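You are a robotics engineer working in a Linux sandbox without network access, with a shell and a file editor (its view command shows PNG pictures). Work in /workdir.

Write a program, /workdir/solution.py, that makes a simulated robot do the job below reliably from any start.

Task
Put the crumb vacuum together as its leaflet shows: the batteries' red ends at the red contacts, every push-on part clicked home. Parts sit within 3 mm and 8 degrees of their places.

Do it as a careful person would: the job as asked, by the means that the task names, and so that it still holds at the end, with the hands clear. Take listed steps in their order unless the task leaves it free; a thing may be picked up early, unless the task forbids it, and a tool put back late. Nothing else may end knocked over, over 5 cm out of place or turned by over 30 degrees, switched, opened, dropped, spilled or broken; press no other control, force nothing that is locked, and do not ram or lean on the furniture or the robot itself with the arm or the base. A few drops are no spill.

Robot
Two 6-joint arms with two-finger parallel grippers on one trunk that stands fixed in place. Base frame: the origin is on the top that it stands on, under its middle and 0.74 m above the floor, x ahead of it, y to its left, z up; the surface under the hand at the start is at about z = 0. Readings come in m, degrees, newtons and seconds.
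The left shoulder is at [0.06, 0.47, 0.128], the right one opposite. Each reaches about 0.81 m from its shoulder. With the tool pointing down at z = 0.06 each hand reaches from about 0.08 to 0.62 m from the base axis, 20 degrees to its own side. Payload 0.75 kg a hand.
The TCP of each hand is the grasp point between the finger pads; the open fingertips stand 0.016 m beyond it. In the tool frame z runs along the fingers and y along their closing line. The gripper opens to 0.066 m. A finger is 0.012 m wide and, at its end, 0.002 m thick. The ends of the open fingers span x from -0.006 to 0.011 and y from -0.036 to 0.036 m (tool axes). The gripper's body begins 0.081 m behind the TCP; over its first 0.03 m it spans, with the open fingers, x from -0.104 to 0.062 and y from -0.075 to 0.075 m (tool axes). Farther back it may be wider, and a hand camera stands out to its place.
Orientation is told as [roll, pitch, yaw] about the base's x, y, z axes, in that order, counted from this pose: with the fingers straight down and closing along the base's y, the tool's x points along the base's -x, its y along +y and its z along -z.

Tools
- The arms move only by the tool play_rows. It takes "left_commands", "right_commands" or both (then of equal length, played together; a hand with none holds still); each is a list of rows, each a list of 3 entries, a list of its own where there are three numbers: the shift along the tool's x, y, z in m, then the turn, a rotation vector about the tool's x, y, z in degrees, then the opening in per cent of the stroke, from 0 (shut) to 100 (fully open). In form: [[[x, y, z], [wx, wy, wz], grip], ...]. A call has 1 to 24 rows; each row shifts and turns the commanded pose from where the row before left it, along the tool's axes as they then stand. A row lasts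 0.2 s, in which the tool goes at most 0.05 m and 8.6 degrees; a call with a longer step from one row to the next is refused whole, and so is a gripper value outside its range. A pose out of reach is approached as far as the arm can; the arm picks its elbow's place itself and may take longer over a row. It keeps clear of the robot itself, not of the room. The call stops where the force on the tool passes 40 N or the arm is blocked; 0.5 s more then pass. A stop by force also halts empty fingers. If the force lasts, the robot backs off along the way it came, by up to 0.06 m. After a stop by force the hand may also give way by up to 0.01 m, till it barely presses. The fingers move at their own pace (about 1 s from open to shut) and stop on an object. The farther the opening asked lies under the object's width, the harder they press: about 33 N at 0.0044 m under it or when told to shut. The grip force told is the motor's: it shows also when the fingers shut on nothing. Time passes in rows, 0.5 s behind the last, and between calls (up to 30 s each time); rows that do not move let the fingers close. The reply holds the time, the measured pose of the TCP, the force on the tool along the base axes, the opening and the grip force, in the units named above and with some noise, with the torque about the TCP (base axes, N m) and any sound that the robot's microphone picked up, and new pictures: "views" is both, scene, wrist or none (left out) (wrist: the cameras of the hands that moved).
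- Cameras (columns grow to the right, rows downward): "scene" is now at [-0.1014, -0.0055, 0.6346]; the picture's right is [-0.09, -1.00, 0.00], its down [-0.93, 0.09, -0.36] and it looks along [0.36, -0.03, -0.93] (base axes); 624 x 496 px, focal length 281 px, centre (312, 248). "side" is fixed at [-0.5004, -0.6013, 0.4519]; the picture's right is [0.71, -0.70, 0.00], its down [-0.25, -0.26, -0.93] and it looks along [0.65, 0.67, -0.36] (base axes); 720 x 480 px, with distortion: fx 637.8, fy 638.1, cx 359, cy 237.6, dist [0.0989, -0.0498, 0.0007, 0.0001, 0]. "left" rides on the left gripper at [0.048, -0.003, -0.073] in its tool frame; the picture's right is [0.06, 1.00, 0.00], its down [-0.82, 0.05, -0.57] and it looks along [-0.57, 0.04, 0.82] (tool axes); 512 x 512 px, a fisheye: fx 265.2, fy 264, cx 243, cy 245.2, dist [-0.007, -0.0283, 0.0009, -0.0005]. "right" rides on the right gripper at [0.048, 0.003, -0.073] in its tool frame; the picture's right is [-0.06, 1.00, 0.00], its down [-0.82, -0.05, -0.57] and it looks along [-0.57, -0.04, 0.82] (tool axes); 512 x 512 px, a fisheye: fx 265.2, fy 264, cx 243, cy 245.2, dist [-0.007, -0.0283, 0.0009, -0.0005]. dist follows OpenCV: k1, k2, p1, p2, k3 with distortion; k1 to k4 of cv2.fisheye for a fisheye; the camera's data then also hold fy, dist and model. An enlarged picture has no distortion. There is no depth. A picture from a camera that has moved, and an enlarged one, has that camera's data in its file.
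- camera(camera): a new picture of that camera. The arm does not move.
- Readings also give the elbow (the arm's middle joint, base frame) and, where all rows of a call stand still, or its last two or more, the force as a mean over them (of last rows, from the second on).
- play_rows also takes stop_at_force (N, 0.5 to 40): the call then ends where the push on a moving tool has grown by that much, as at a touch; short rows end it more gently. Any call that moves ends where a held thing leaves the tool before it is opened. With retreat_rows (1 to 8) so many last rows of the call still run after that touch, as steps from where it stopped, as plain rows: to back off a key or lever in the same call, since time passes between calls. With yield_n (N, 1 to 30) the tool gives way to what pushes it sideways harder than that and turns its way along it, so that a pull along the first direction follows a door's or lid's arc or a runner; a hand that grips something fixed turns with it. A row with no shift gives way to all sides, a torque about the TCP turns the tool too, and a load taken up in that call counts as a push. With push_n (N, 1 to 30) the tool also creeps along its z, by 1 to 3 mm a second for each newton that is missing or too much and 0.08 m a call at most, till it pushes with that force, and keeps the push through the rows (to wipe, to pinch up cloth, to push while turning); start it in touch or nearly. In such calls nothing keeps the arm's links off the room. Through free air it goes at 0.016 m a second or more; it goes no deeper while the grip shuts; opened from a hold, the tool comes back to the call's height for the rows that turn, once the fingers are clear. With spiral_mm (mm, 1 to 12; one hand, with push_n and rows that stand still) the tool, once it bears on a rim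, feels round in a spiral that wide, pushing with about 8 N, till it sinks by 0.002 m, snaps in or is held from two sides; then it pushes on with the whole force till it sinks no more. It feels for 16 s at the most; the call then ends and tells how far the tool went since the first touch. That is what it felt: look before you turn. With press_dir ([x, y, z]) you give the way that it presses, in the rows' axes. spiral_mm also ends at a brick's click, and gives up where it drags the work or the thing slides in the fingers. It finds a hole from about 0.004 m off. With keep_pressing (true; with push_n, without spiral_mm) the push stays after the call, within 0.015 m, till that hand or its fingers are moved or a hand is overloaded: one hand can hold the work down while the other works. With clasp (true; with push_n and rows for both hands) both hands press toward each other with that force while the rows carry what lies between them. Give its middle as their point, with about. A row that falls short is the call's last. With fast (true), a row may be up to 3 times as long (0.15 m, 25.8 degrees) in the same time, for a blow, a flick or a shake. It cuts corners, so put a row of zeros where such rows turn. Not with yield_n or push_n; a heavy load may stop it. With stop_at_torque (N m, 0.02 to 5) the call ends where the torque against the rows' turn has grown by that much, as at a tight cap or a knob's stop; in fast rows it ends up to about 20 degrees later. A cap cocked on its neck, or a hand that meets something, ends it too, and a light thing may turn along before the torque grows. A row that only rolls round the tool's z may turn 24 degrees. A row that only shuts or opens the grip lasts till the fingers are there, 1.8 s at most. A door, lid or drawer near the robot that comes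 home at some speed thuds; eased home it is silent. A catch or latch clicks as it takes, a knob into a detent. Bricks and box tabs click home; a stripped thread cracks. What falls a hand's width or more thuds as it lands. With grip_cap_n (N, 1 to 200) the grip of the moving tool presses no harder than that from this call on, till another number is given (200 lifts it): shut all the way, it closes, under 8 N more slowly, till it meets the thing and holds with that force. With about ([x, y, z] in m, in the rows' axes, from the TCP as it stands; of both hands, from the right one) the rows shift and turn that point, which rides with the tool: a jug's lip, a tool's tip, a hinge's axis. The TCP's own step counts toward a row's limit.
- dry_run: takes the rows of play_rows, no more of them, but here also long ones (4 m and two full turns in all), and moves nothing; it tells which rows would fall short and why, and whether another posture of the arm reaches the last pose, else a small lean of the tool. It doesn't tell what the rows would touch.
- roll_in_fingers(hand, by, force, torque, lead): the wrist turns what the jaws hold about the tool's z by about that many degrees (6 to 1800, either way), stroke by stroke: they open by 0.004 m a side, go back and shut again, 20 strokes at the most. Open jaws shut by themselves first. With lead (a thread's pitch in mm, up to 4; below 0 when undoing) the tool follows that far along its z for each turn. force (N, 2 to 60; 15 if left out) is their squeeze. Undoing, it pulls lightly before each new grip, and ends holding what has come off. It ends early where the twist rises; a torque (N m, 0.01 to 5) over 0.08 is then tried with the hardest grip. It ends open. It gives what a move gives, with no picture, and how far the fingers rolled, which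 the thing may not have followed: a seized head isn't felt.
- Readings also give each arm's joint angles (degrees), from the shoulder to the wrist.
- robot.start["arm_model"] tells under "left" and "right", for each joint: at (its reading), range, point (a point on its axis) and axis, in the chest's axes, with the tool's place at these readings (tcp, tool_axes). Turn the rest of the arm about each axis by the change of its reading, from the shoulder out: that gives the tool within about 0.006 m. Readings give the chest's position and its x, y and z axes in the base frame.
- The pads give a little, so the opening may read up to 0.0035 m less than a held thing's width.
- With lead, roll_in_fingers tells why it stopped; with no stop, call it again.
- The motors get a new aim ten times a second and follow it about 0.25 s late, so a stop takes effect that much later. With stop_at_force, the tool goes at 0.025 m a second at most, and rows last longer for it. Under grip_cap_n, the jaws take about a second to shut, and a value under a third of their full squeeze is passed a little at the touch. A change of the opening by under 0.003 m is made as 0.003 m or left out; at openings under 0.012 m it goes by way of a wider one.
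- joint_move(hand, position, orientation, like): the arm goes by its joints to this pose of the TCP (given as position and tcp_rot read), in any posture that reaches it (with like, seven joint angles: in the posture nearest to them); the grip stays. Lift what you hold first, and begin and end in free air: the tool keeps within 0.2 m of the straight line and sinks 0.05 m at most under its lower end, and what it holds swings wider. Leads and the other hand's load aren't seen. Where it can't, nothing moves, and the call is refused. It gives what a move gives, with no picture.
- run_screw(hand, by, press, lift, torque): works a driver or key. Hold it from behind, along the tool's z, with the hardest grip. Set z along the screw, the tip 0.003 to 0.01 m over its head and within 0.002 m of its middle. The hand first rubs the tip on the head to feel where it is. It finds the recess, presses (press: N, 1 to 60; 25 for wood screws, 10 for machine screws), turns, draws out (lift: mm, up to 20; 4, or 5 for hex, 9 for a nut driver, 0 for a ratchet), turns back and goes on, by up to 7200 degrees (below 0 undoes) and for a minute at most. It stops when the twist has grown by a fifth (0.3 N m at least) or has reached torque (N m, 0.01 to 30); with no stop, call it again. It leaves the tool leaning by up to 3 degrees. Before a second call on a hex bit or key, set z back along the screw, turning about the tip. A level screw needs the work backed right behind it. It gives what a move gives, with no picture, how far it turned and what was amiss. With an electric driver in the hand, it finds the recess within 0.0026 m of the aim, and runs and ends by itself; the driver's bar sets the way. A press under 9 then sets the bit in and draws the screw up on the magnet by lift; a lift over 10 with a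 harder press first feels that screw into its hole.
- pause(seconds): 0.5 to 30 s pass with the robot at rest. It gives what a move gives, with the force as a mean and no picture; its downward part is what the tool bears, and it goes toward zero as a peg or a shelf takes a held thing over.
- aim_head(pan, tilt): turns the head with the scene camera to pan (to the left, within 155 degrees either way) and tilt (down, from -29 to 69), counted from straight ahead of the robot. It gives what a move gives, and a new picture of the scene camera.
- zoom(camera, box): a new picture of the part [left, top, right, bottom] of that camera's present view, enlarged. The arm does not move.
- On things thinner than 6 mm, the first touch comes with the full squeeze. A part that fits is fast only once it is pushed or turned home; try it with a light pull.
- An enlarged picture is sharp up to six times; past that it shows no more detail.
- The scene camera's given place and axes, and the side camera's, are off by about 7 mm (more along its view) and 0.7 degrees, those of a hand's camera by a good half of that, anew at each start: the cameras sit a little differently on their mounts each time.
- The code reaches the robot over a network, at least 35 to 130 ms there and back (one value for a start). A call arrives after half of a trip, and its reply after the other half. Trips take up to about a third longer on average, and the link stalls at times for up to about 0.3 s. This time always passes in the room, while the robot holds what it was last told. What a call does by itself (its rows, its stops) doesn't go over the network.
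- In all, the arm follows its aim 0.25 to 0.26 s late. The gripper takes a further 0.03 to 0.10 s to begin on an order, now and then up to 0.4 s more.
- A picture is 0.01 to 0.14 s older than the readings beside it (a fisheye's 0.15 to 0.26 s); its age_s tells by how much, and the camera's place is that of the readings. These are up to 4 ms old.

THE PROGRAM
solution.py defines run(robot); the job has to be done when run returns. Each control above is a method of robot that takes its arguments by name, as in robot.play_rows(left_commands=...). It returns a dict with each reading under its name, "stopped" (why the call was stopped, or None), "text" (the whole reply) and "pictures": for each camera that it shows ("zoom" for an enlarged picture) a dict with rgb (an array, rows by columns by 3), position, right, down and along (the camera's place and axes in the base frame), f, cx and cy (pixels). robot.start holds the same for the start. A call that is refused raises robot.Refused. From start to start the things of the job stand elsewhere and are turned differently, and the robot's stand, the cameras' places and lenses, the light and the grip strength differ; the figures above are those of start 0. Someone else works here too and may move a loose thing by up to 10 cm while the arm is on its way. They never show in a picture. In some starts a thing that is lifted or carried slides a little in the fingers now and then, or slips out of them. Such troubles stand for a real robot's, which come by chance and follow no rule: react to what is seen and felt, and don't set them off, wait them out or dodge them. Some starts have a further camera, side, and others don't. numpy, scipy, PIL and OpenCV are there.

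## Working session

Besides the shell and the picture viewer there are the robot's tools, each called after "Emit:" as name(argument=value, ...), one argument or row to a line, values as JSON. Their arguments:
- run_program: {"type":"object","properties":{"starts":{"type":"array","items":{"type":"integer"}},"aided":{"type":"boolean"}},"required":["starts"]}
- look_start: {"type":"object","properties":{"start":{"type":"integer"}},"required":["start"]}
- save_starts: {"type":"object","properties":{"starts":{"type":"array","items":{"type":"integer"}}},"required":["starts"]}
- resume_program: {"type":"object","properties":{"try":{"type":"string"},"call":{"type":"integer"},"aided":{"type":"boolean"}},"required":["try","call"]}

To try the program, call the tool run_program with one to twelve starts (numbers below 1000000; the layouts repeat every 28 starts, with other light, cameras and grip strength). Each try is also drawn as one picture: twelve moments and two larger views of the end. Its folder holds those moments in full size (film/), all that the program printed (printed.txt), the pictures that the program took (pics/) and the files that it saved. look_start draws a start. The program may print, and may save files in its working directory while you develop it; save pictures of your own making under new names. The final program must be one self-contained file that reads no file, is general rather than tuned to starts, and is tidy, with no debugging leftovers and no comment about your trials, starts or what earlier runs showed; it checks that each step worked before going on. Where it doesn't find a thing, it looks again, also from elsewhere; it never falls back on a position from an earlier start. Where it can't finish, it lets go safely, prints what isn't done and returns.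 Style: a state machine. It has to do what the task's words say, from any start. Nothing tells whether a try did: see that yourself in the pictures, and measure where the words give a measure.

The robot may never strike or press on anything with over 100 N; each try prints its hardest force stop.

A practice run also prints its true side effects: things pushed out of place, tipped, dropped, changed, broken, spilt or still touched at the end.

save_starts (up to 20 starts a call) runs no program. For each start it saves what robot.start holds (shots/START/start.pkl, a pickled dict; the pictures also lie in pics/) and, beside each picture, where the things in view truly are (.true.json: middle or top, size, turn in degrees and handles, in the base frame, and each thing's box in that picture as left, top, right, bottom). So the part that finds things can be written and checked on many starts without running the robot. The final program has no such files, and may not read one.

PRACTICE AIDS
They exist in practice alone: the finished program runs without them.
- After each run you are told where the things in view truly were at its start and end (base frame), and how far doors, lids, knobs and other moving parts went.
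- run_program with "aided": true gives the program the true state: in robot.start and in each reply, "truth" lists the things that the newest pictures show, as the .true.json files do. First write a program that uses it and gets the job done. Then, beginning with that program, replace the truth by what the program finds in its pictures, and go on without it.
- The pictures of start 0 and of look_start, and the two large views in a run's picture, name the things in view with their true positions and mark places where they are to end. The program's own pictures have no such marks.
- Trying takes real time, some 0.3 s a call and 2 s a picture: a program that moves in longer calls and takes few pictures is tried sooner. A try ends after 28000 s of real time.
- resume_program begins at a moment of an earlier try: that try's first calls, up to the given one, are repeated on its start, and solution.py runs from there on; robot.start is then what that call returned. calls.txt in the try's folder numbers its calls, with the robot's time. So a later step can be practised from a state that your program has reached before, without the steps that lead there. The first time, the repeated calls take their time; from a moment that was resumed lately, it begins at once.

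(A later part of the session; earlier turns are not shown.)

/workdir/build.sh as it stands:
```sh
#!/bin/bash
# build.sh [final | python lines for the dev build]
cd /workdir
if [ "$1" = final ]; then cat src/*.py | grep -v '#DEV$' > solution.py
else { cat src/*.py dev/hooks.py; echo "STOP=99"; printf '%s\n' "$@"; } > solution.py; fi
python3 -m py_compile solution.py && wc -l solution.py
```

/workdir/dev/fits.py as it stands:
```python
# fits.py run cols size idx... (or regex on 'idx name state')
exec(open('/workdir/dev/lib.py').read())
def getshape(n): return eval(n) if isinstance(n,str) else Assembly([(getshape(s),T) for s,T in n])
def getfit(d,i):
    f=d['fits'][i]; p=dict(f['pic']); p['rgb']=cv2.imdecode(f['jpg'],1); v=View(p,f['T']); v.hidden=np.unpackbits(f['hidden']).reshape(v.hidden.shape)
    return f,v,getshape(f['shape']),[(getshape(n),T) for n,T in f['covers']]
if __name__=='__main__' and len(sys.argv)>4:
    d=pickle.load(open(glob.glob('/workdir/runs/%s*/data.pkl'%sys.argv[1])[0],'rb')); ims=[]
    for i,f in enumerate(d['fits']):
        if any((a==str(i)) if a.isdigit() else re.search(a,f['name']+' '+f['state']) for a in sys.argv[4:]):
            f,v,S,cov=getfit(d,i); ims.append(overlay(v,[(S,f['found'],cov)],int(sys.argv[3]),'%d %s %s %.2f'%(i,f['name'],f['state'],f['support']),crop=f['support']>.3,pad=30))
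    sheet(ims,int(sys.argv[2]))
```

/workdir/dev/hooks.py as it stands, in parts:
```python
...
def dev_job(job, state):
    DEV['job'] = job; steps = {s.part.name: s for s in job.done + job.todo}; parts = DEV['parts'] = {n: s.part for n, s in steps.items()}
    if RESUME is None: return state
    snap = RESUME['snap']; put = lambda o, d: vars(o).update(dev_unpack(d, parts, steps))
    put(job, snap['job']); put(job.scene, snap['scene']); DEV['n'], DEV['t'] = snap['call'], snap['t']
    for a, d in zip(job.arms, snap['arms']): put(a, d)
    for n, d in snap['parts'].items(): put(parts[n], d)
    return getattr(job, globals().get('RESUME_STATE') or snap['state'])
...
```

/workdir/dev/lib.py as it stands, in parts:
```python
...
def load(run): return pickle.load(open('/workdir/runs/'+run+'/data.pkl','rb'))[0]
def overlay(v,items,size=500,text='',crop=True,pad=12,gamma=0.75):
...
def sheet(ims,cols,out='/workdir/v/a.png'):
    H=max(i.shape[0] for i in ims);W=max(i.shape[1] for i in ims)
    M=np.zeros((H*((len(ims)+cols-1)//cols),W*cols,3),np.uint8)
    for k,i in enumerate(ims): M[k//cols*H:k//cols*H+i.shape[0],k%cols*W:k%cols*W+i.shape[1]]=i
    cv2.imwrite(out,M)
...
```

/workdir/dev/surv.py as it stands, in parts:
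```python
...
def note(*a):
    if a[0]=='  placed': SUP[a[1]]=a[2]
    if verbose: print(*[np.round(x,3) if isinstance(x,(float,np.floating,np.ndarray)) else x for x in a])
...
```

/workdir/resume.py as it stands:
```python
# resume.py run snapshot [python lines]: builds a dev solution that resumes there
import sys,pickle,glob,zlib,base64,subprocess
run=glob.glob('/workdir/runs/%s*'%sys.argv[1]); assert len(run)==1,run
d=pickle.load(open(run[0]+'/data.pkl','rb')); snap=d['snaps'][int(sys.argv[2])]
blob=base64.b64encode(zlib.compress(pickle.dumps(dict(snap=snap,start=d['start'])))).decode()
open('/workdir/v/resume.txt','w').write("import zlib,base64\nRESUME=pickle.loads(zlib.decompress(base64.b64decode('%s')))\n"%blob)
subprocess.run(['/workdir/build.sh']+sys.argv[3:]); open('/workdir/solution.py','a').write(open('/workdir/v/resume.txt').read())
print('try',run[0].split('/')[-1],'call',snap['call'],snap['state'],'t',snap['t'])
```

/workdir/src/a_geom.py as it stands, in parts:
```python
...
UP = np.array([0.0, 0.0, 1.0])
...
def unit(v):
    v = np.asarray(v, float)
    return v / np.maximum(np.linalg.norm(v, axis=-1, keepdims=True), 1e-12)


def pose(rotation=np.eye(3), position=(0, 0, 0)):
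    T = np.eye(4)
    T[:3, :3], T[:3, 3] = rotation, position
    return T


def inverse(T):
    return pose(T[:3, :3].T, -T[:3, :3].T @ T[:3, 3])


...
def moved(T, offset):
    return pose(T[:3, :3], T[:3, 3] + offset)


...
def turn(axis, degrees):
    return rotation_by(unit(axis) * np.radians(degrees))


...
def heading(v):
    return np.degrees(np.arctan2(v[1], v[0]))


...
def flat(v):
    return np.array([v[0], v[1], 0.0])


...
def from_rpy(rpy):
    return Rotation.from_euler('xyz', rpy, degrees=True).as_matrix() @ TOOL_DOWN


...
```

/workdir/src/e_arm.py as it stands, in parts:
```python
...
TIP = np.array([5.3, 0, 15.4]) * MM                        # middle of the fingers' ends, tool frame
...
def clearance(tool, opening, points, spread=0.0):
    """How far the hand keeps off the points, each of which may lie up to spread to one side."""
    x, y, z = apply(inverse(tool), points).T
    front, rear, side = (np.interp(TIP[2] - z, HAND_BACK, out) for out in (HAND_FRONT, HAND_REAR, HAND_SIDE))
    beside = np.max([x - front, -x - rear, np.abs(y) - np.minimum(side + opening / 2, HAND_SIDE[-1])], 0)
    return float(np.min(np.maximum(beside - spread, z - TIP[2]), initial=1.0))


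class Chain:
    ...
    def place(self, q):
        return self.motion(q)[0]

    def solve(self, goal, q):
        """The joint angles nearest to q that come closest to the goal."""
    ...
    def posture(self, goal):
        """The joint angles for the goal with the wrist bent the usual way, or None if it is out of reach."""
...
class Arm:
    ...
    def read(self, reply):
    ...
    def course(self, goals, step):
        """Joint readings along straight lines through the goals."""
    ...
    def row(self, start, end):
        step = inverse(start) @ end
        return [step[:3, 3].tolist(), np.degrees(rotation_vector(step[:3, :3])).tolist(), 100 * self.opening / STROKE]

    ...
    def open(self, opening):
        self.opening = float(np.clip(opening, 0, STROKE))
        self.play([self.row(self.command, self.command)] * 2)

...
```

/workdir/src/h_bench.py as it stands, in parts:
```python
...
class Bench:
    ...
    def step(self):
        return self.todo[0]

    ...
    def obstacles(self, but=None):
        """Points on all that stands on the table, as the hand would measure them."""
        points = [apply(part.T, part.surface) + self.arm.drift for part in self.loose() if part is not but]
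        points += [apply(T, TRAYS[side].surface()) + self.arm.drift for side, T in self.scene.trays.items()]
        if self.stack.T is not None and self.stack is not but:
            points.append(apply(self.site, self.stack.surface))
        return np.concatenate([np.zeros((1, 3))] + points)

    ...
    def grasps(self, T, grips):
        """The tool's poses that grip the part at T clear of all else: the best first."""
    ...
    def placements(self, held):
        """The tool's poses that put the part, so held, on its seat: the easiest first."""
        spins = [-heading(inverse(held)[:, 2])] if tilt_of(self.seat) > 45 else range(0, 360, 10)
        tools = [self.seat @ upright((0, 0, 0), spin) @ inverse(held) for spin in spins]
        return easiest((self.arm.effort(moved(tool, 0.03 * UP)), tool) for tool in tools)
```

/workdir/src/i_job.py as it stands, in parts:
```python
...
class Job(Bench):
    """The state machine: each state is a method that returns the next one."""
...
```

```bash
cd /workdir && cat > dev/brief.sh <<'E'
#!/bin/bash
# brief.sh run : the notable lines of a log
for f in /workdir/runs/$1*/log.txt; do echo "#### $f" | sed 's/.*runs.//'; grep -v -E '^ +(find|head|placed|red|at grip|width|glide|push)|^tray' $f | awk '/^==/{s=$2" "$3" "$4" "$5; if($3=="press"||$3=="put_down"||$3=="shift_stack"||$3=="look_around")print s; next} /fit#/{for(i=1;i<=NF;i++)if($i=="sup"&&$(i+1)<0.52)print s,substr($0,1,150);next} /SETBACK|TEXT|Error|Trace/{print s,substr($0,1,200)} /  left/{if($2>2.5)print s,$0}'; done
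E
chmod +x dev/brief.sh; dev/brief.sh 033 | cut -c1-230 | awk '!/cannot get at/ || ++n<3'
```

```text
033_start0/log.txt
[11] press inlet valve
[50] put_down motor t=477
[58] insert motor t=564   left 11.345 False
[60] insert motor t=584   left 11.025 False
[69] insert first battery   left 7.014 False
[71] press first battery
[71] press first battery   left 3.443 False
[73] press first battery
[82] press second battery
[88] carry top shell   fit#86 dust pot sup 0.32 n 136 at [234.5   7.5  51.1] d [ 0.5 -1.2 -0. ] tilt 0.1 true [230.   7.  21.] 0
[88] carry top shell !! SETBACK carry the dust pot is not where it was expected @ measure:1291 < measure_stack:1320 < carry:1538
[90] put_down top shell
[107] press push button
033_start11/log.txt
[56] insert first battery !! SETBACK insert something is in the way of the right hand @ glide:792 < insert:1557
[58] put_down first battery
[66] insert first battery !! SETBACK insert something is in the way of the right hand @ glide:792 < insert:1557
[68] put_down first battery
[76] insert first battery   left 7.62 False
[78] press first battery
[78] press first battery   left 3.46 False
[80] press first battery
[89] press second battery
[105] press push button
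[105] press push button   left 4.233 True
033_start13/log.txt
[49] insert motor t=431   left 8.926 False
[56] insert first battery   left 10.498 False
[58] insert first battery   left 14.35 False
[60] insert first battery   left 10.59 False
[64] press first battery
[73] press second battery
033_start16/log.txt
[3] calibrate inlet valve   fit#0 dust pot sup 0.29 n 756 at [154.1  20.2  30.5] d [-48.9  -1.5   9.9] tilt 2.4 true [153.  17.  21.] 0
[3] calibrate inlet valve !! SETBACK calibrate the dust pot is not where it was expected @ measure:1291 < measure_stack:1320 < calibrate:1438
[32] pick fan wheel !! SETBACK pick the fingers cannot get at the fan wheel @ pick:1510
[39] pick fan wheel !! SETBACK pick the fingers cannot get at the fan wheel @ pick:1510
033_start26/log.txt
[3] calibrate inlet valve   fit#0 dust pot sup 0.10 n 826 at [188.   26.6  36.1] d [-50.9   4.1  15.2] tilt 0.6 true [158.  14.  21.] 0
[3] calibrate inlet valve !! SETBACK calibrate the dust pot is not where it was expected @ measure:1291 < measure_stack:1320 < calibrate:1438
[7] calibrate inlet valve   fit#1 dust pot sup 0.50 n 795 at [152.   14.2  19.8] d [ 5.8 -6.3 -1.1] tilt 1.6 true [158.  14.  21.] 0
[26] carry fan housing   fit#24 dust pot sup 0.20 n 87 at [152.2  17.4  21.2] d [ 0.4  0.5 -0. ] tilt 0.0 true [158.  16.  21.] 0
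[26] carry fan housing !! SETBACK carry the dust pot is not where it was expected @ measure:1291 < measure_stack:1320 < carry:1538
[28] put_down fan housing
[38] check fan housing   fit#32 fan housing sup 0.50 n 603 at [150.2  18.5  50.1] d [-3.8  0.7 -0.3] tilt 0.2 true [158.  17.  50.] 0
[95] inspect fan wheel   fit#54 dust pot sup 0.51 n 573 at [150.6  19.1  33. ] d [ 0.  -0.1 -0.1] tilt 0.2 true [158.  17.  21.] 0
[103] inspect fan wheel   fit#57 dust pot sup 0.51 n 573 at [150.6  19.1  33. ] d [ 0.1 -0.2  0. ] tilt 0.1 true [158.  17.  21.] 0
033_start9/log.txt
[6] locate inlet valve   fit#5 inlet valve sup 0.11 n 227 at [ 84.2 104.9  13.4] d [ -8.7 -14.2   4.4] tilt 0.1 true [ 83. 181.   9.] 0
[6] locate inlet valve   fit#6 inlet valve sup 0.18 n 152 at [58.2 75.7 21.3] d [-34.7 -43.4  10.3] tilt 7.6 true [ 83. 181.   9.] 0
[6] locate inlet valve !! SETBACK locate the inlet valve is not where it was expected @ measure:1291 < measure_part:1299 < locate:1493
[54] put_down motor t=457
[59] locate motor t=506   fit#52 motor sup 0.30 n 174 at [  13.2 -378.7   12. ] d [ 1.8 -4.   0. ] tilt 89.5 true [ 243. -200.   16.] 90
[59] locate motor t=506   fit#53 motor sup 0.38 n 186 at [  15.5 -379.8   19.2] d [ 4.1 -5.1  5.1] tilt 79.7 true [ 243. -200.   16.] 90
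[59] locate motor t=506 !! SETBACK locate the motor is not where it was expected @ measure:1291 < measure_part:1299 < locate:1491
[77] press first battery
[86] press second battery
```

```bash
cd /workdir && cat > dev/state.py <<'E'
# loads a Job at a snapshot, offline:  job=at('033_start16',idx)
import sys,glob,pickle,os
os.chdir('/tmp')
for _f in sorted(glob.glob('/workdir/src/*.py'))+['/workdir/dev/hooks.py']: exec(compile(open(_f).read(),_f,'exec'))
def at(run,idx):
    global RESUME,D
    D=pickle.load(open(glob.glob('/workdir/runs/%s*/data.pkl'%run)[0],'rb'))
    class R:
        start=D['start']
        class Refused(Exception): pass
    RESUME=dict(snap=D['snaps'][idx]); j=Job(R); dev_job(j,None); return j
E
grep -E '== .* pick fan' runs/033_start16/log.txt runs/033_start26/log.txt | cut -c1-80 | sed -n '1p;10p'; cat > v/t.py <<'E'
exec(open('/workdir/dev/state.py').read())
for run in ('033_start16','033_start26'):
    j=at(run,0); idx=next(i for i,s in enumerate(D['snaps']) if s['state']=='pick' and len(s['job']['todo']) if False) if False else None
    idx=[i for i,s in enumerate(D['snaps']) if s['state']=='pick'][-1]; j=at(run,idx)
    g=j.grasps(j.found,j.step.grips); print(run,len(g),j.found[:3,3],j.arm.chain.limits.T, j.arm.joints)
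    for t in g[:3]: print(j.arm.chain.posture(t),j.arm.chain.posture(moved(t,0.04*UP)),len(j.placements(inverse(t)@j.found)))
    for t in [j.found@x for x in j.step.grips][::4]:
        q=j.arm.chain.solve(t,j.arm.joints); print('  ',q,np.abs(j.arm.chain.place(q)-t).max(),clearance(t,0.024,j.obstacles(j.part)))
E
python3 v/t.py; grep -c dry_run runs/033_start16/calls.txt; tail -20 runs/033_start16/calls.txt | tr '\n' ';'
```

```text
runs/033_start16/log.txt:== [25] pick fan housing t=229 call=155 cpu=87
runs/033_start16/log.txt:== [88] pick fan wheel t=658 call=531 cpu=295
033_start16 23 [0.09 0.34 0.  ] [[-175. -104.    2. -175. -105. -175.]
 [ 175.   70.  178.  175.  126.  175.]] [ 76.85 -36.69 151.92   1.55  64.26   2.6 ]
[ 78.4  -30.76 158.96   0.    51.85   3.33] [ 78.4  -37.71 153.6    0.    64.15   3.33] 34
[ 79.   -30.79 158.98  -0.01  51.86 -11.05] [ 79.   -37.73 153.62  -0.01  64.16 -11.06] 34
[ 77.8  -30.83 159.     0.02  51.88  17.73] [ 77.8  -37.78 153.64   0.01  64.18  17.73] 34
   [ 76.12 -32.34 159.83   0.06  52.51  91.02] 9.237442563146481e-07 0.008704602870600498
   [ 77.42 -33.67 160.53   0.03  53.1  152.34] 5.939017400848262e-06 0.013095641617986542
   [  79.93  -33.57  160.48   -0.03   53.05 -145.11] 3.622676068659391e-06 0.008036674496430541
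   [ 80.95 -32.15 159.73  -0.06  52.42 -84.08] 3.852939425451612e-07 0.008704602870600498
   [ 79.58 -30.91 159.04  -0.03  51.91 -25.47] 1.063557521496783e-07 0.013195641617986486
   [ 77.25 -31.   159.09   0.03  51.94  32.17] 2.393641714629191e-07 0.008036674496430541
033_start26 23 [0.07 0.35 0.  ] [[-175. -104.    2. -175. -105. -175.]
 [ 175.   70.  178.  175.  126.  175.]] [ 87.52 -36.08 152.21   2.49  63.82   0.94]
[ 86.44 -31.62 159.61  -0.01  52.05   0.89] [ 86.44 -38.62 154.2   -0.01  64.46   0.89] 34
[ 87.05 -31.66 159.63  -0.02  52.07 -13.48] [ 87.05 -38.66 154.22  -0.02  64.48 -13.49] 34
[ 85.83 -31.68 159.64   0.01  52.08  15.27] [ 85.83 -38.68 154.23   0.01  64.49  15.27] 34
   [ 84.02 -33.17 160.44   0.05  52.73  88.44] 1.157286816512046e-06 0.008772459814800694
   [ 85.27 -34.55 161.14   0.02  53.37 149.7 ] 1.175231511418823e-10 0.009821111918128789
   [  87.84  -34.51  161.12   -0.04   53.35 -147.69] 3.777214636658597e-11 0.0088902613571481
   [ 88.97 -33.09 160.4   -0.06  52.69 -86.54] 1.2477957562363567e-06 0.008772459814800694
   [ 87.64 -31.8  159.71  -0.03  52.13 -27.89] 8.853054115146031e-08 0.009921111918128677
   [ 85.25 -31.84 159.73   0.02  52.15  29.69] 1.4560835554303098e-07 0.008971608386205322
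252
538 661.0 s dry_run;539 661.4 s dry_run;540 661.7 s dry_run;541 662.0 s dry_run;542 662.3 s dry_run;543 662.7 s dry_run;544 663.0 s dry_run;545 663.4 s dry_run;546 663.8 s dry_run;547 664.0 s dry_run;548 664.4 s dry_run;549 664.8 s dry_run;550 665.1 s dry_run;551 665.5 s dry_run;552 665.9 s dry_run;553 666.3 s dry_run;554 666.6 s dry_run;555 666.8 s dry_run;556 667.8 s play_rows;557 672.0 s play_rows;
```

```bash
cd /workdir && cat > v/x.py <<'E'
def probe(job):
    arm=job.arm; sh=arm.chain.shoulder; out=unit(flat(job.found[:3,3]-sh)); first=True
    for r in (0.135,0.125,0.11,0.09,0.07):
      line=[]
      for yaw in (0,90,180):
        for lean in (0,10,20,30):
            tip=flat(sh)+out*r+0.015*UP
            R=turn(np.cross(UP,out),lean)@from_rpy([0,0,heading(out)+yaw-1e-3*0-(10 if yaw==180 else 0)])
            T=pose(R,tip-R@TIP)
            try: course=arm.course([moved(T,0.05*UP),T],0.08)
            except Setback: line.append('%d/%d:-'%(yaw,lean)); continue
            places=[arm.command]+[arm.chain.place(q) for q in course[::-1][::len(course)//24+1][::-1]]
            t=job.robot.dry_run(left_commands=[arm.row(a,b) for a,b in zip(places,places[1:])])['text']
            line.append('%d/%d:%s q2=%.0f'%(yaw,lean,'NO' if 'fall short' in t else 'ok',course[-1][2]))
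            if 'fall short' in t and (first or r==0.09 and lean==20): note(r,yaw,lean,t[:420],loud=True); first=False
      note(r,' '.join(line),loud=True)
Job.probe=lambda self: probe(self)
RESUME_STATE='probe'
E
python3 resume.py 033_start16 32 "$(cat v/x.py)"
```

```text
1805 solution.py
try 033_start16 call 211 pick t 283.5
```

Emit:
resume_program(
  try="033_start16",
  call=211,
)

```text
start 16: the program ran to its end; ended at 291 s after 60 calls; force stops 0; side effects: none; picture: runs/034_start16/film.png
truly, at the start (base frame, m): dust pot middle [0.202, 0.028, 0.021], turned -71.0 degrees; mesh filter middle [0.228, 0.183, 0.01], turned -90.0 degrees; fan wheel middle [0.086, 0.343, 0.013], turned -120.0 degrees; small motor middle [0.016, -0.325, 0.012], turned 21.0 degrees; red-tipped battery middle [0.099, -0.154, 0.011], turned -90.0 degrees; red-tipped battery middle [0.098, -0.204, 0.011], turned -90.0 degrees; inlet valve middle [0.135, 0.201, 0.009], turned 145.0 degrees; fan housing middle [0.228, 0.307, 0.02], turned -90.0 degrees; battery deck middle [0.233, -0.183, 0.019], turned -90.0 degrees; top shell middle [0.232, -0.307, 0.029], turned -90.0 degrees; push button middle [0.133, -0.354, 0.014], turned -75.0 degrees; crumb vacuum leaflet middle [0.475, 0.021, 0.133], turned -97.0 degrees; green parts tray middle [0.168, 0.245, 0.007], turned -90.0 degrees; green parts tray middle [0.172, -0.245, 0.011], turned -90.0 degrees
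truly, at the end (base frame, m): dust pot middle [0.151, 0.018, 0.021], turned -69.0 degrees; mesh filter middle [0.151, 0.017, 0.035], turned -81.0 degrees; fan wheel middle [0.086, 0.343, 0.013], turned -120.0 degrees; small motor middle [0.016, -0.325, 0.012], turned 21.0 degrees; red-tipped battery middle [0.099, -0.154, 0.011], turned -90.0 degrees; red-tipped battery middle [0.098, -0.204, 0.011], turned -90.0 degrees; inlet valve middle [0.152, 0.017, 0.018], turned 140.0 degrees; fan housing middle [0.151, 0.018, 0.05], turned -118.0 degrees; battery deck middle [0.233, -0.183, 0.019], turned -90.0 degrees; top shell middle [0.232, -0.307, 0.029], turned -90.0 degrees; push button middle [0.133, -0.354, 0.014], turned -75.0 degrees; green parts tray middle [0.168, 0.245, 0.007], turned -90.0 degrees; yellow cloth middle [0.319, -0.551, 0.019], its own corners [[0.415, -0.625, 0.001], [0.371, -0.531, 0.001], [0.205, -0.461, 0.001], [0.344, -0.548, 0.047]], 27% lying open; green duster middle [0.298, 0.554, 0.013], its own corners [[0.252, 0.494, 0.006], [0.265, 0.502, 0.013], [0.239, 0.519, 0.007], [0.295, 0.487, 0.013]], 29% lying open; green parts tray middle [0.172, -0.245, 0.011], turned -90.0 degrees
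0.135 90 0 left hand would fall short: row 5, 6, 7, 8, 9, 10, 11, 12, 13, 14, 15, 16 (row 5: the arm would meet the robot's body; short by 0.0 m and 7.0 degrees; no clear posture reaches the last pose from here)
0.135 0/0:ok q2=158 0/10:ok q2=152 0/20:ok q2=147 0/30:ok q2=141 90/0:NO q2=159 90/10:NO q2=153 90/20:NO q2=147 90/30:NO q2=142 180/0:NO q2=160 180/10:NO q2=154 180/20:NO q2=148 180/30:NO q2=143
0.125 0/0:NO q2=160 0/10:ok q2=154 0/20:ok q2=148 0/30:ok q2=143 90/0:NO q2=160 90/10:NO q2=155 90/20:NO q2=149 90/30:NO q2=144 180/0:NO q2=161 180/10:NO q2=156 180/20:NO q2=150 180/30:NO q2=145
0.11 0/0:NO q2=162 0/10:NO q2=156 0/20:ok q2=151 0/30:ok q2=146 90/0:NO q2=163 90/10:NO q2=157 90/20:NO q2=152 90/30:NO q2=147 180/0:NO q2=163 180/10:NO q2=158 180/20:NO q2=153 180/30:NO q2=147
0.09 0 20 left hand would fall short: row 2, 3, 4, 5 (row 2: the arm would meet the robot's body; short by 0.019 m and 10.0 degrees; no clear posture reaches the last pose from here)
0.09 90 20 left hand would fall short: row 3, 4, 5, 6, 7, 8, 9, 10, 11, 12, 13, 14, 15, 16 (row 3: the arm would meet the robot's body; short by 0.002 m and 5.0 degrees; no clear posture reaches the last pose from here)
0.09 180 20 left hand would fall short: row 3, 4, 5, 6, 7, 8, 9, 10, 11, 12, 13, 14 (row 3: the arm would meet the robot's body; short by 0.005 m and 16.0 degrees; no clear posture reaches the last pose from here)
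0.09 0/0:NO q2=165 0/10:NO q2=160 0/20:NO q2=155 0/30:NO q2=150 90/0:NO q2=165 90/10:NO q2=160 90/20:NO q2=155 90/30:NO q2=151 180/0:NO q2=166 180/10:NO q2=161 180/20:NO q2=156 180/30:NO q2=151
0.07 0/0:NO q2=167 0/10:NO q2=163 0/20:NO q2=158 0/30:NO q2=154 90/0:NO q2=168 90/10:NO q2=163 90/20:NO q2=159 90/30:NO q2=154 180/0:NO q2=168 180/10:NO q2=164 180/20:NO q2=160 180/30:NO q2=155
```

```bash
cd /workdir && cat > dev/multi.py <<'E'
# multi.py cols size run:idx ...
exec(open('/workdir/dev/fits.py').read().split("if __name__")[0])
ims=[]; C={}
for a in sys.argv[3:]:
    r,i=a.split(':'); d=C.get(r) or C.setdefault(r,pickle.load(open(glob.glob('/workdir/runs/%s*/data.pkl'%r)[0],'rb')))
    for i in i.split(','):
        whole=i.endswith('w'); i=int(i.strip('w')); f,v,S,cov=getfit(d,i)
        ims.append(overlay(v,[(S,f['found'],cov)],int(sys.argv[2]),'%s %d %s %s %.2f'%(r,i,f['name'],f['state'],f['support']),crop=not whole,pad=30))
sheet(ims,int(sys.argv[1]))
E
grep -E 'fit#.*(first battery|dust pot)|== .* (carry|insert) first|left|glide' runs/033_start11/log.txt | sed -n '/\[55\]/,/\[77\]/p' | cut -c1-330 | head -24; python3 dev/multi.py 3 500 033_start26:24,23w,30 033_start0:86,85w 033_start11:54
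```

```text
== [55] carry first battery t=505 call=411 cpu=95
  fit#55 first battery sup 0.80 n 86 at [259.5  45.2 118.7] d [-1.5 -1.6 -0.7] tilt 89.2 true [262.  46. 120.] 92
  fit#56 dust pot sup 0.63 n 532 at [253.   19.7  50.8] d [ 0.1 -0.7 -0.3] tilt 0.2 true [255.  20.  21.] 0
== [56] insert first battery t=514 call=417 cpu=97
    glide 18.8(-1.6,-0.4|3) 19.1(-1.4,2.2|8)
!! SETBACK insert something is in the way of the right hand @ glide:792 < insert:1557
tray left 0.551 [ 0.14  0.23 -0.  ] 1.512
  fit#57 dust pot sup 0.68 n 553 at [253.2  20.2  49.9] d [-0.9  3.3 -0.1] tilt 0.1 true [255.  20.  21.] 0
  fit#58 first battery sup 0.87 n 106 at [  92.8 -136.3   10.9] d [ 0.6 -2.9  0.1] tilt 88.6 true [  94. -136.   11.] 90
  fit#59 first battery sup 0.85 n 178 at [  92.9 -136.3   11.2] d [0.1 0.  0.3] tilt 87.4 true [  94. -136.   11.] 90
    glide 18.0(-0.2,-0.4|-2) 12.8(-0.0,0.8|-3) 9.9(-0.2,0.8|-2) 7.1(-0.2,-0.4|-2) 4.2(-0.2,-0.7|-2) 2.8(-0.3,-0.9|-2) 0.5(-0.2,-0.7|-4)
  fit#60 first battery sup 0.90 n 84 at [  93.3 -136.7   29.5] d [-0.3 -0.3 -0.8] tilt 88.0 true [  94. -136.   30.] 90
== [65] carry first battery t=576 call=460 cpu=109
  fit#61 first battery sup 0.81 n 84 at [260.1  44.3 116.9] d [-1.  -0.7 -0.1] tilt 89.6 true [262.  45. 118.] 92
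  fit#62 dust pot sup 0.62 n 527 at [253.4  20.   50.6] d [ 0.3 -0.2  0.7] tilt 0.2 true [255.  20.  21.] 0
== [66] insert first battery t=585 call=466 cpu=110
    glide 21.1(-0.9,-0.2|6) 20.1(-0.7,2.6|10)
!! SETBACK insert something is in the way of the right hand @ glide:792 < insert:1557
tray left 0.552 [ 0.14  0.23 -0.  ] 1.525
  fit#63 dust pot sup 0.66 n 563 at [253.3  20.5  51. ] d [-0.6  3.1  1.1] tilt 0.2 true [255.  20.  21.] 0
  fit#64 first battery sup 0.93 n 111 at [ 236.1 -186.    10.9] d [ 1.3 -0.6  0.1] tilt 88.2 true [ 237. -187.   11.] 90
  fit#65 first battery sup 0.90 n 190 at [ 235.6 -186.6   11.5] d [-0.5 -0.6  0.5] tilt 87.8 true [ 237. -187.   11.] 90
    glide 17.4(-1.9,0.8|-3) 13.2(-1.9,1.9|-2) 9.4(-1.5,0.3|-2) 6.1(-1.2,0.6|-2) 4.8(0.1,0.8|-2) 3.1(0.4,0.5|-2) 1.4(0.1,-0.3|-2) -0.1(0.3,-0.5|-3)
  fit#66 first battery sup 0.82 n 84 at [ 236.4 -185.5   28.6] d [-1.1 -0.1 -0.4] tilt 88.2 true [ 238. -186.   29.] 90
```

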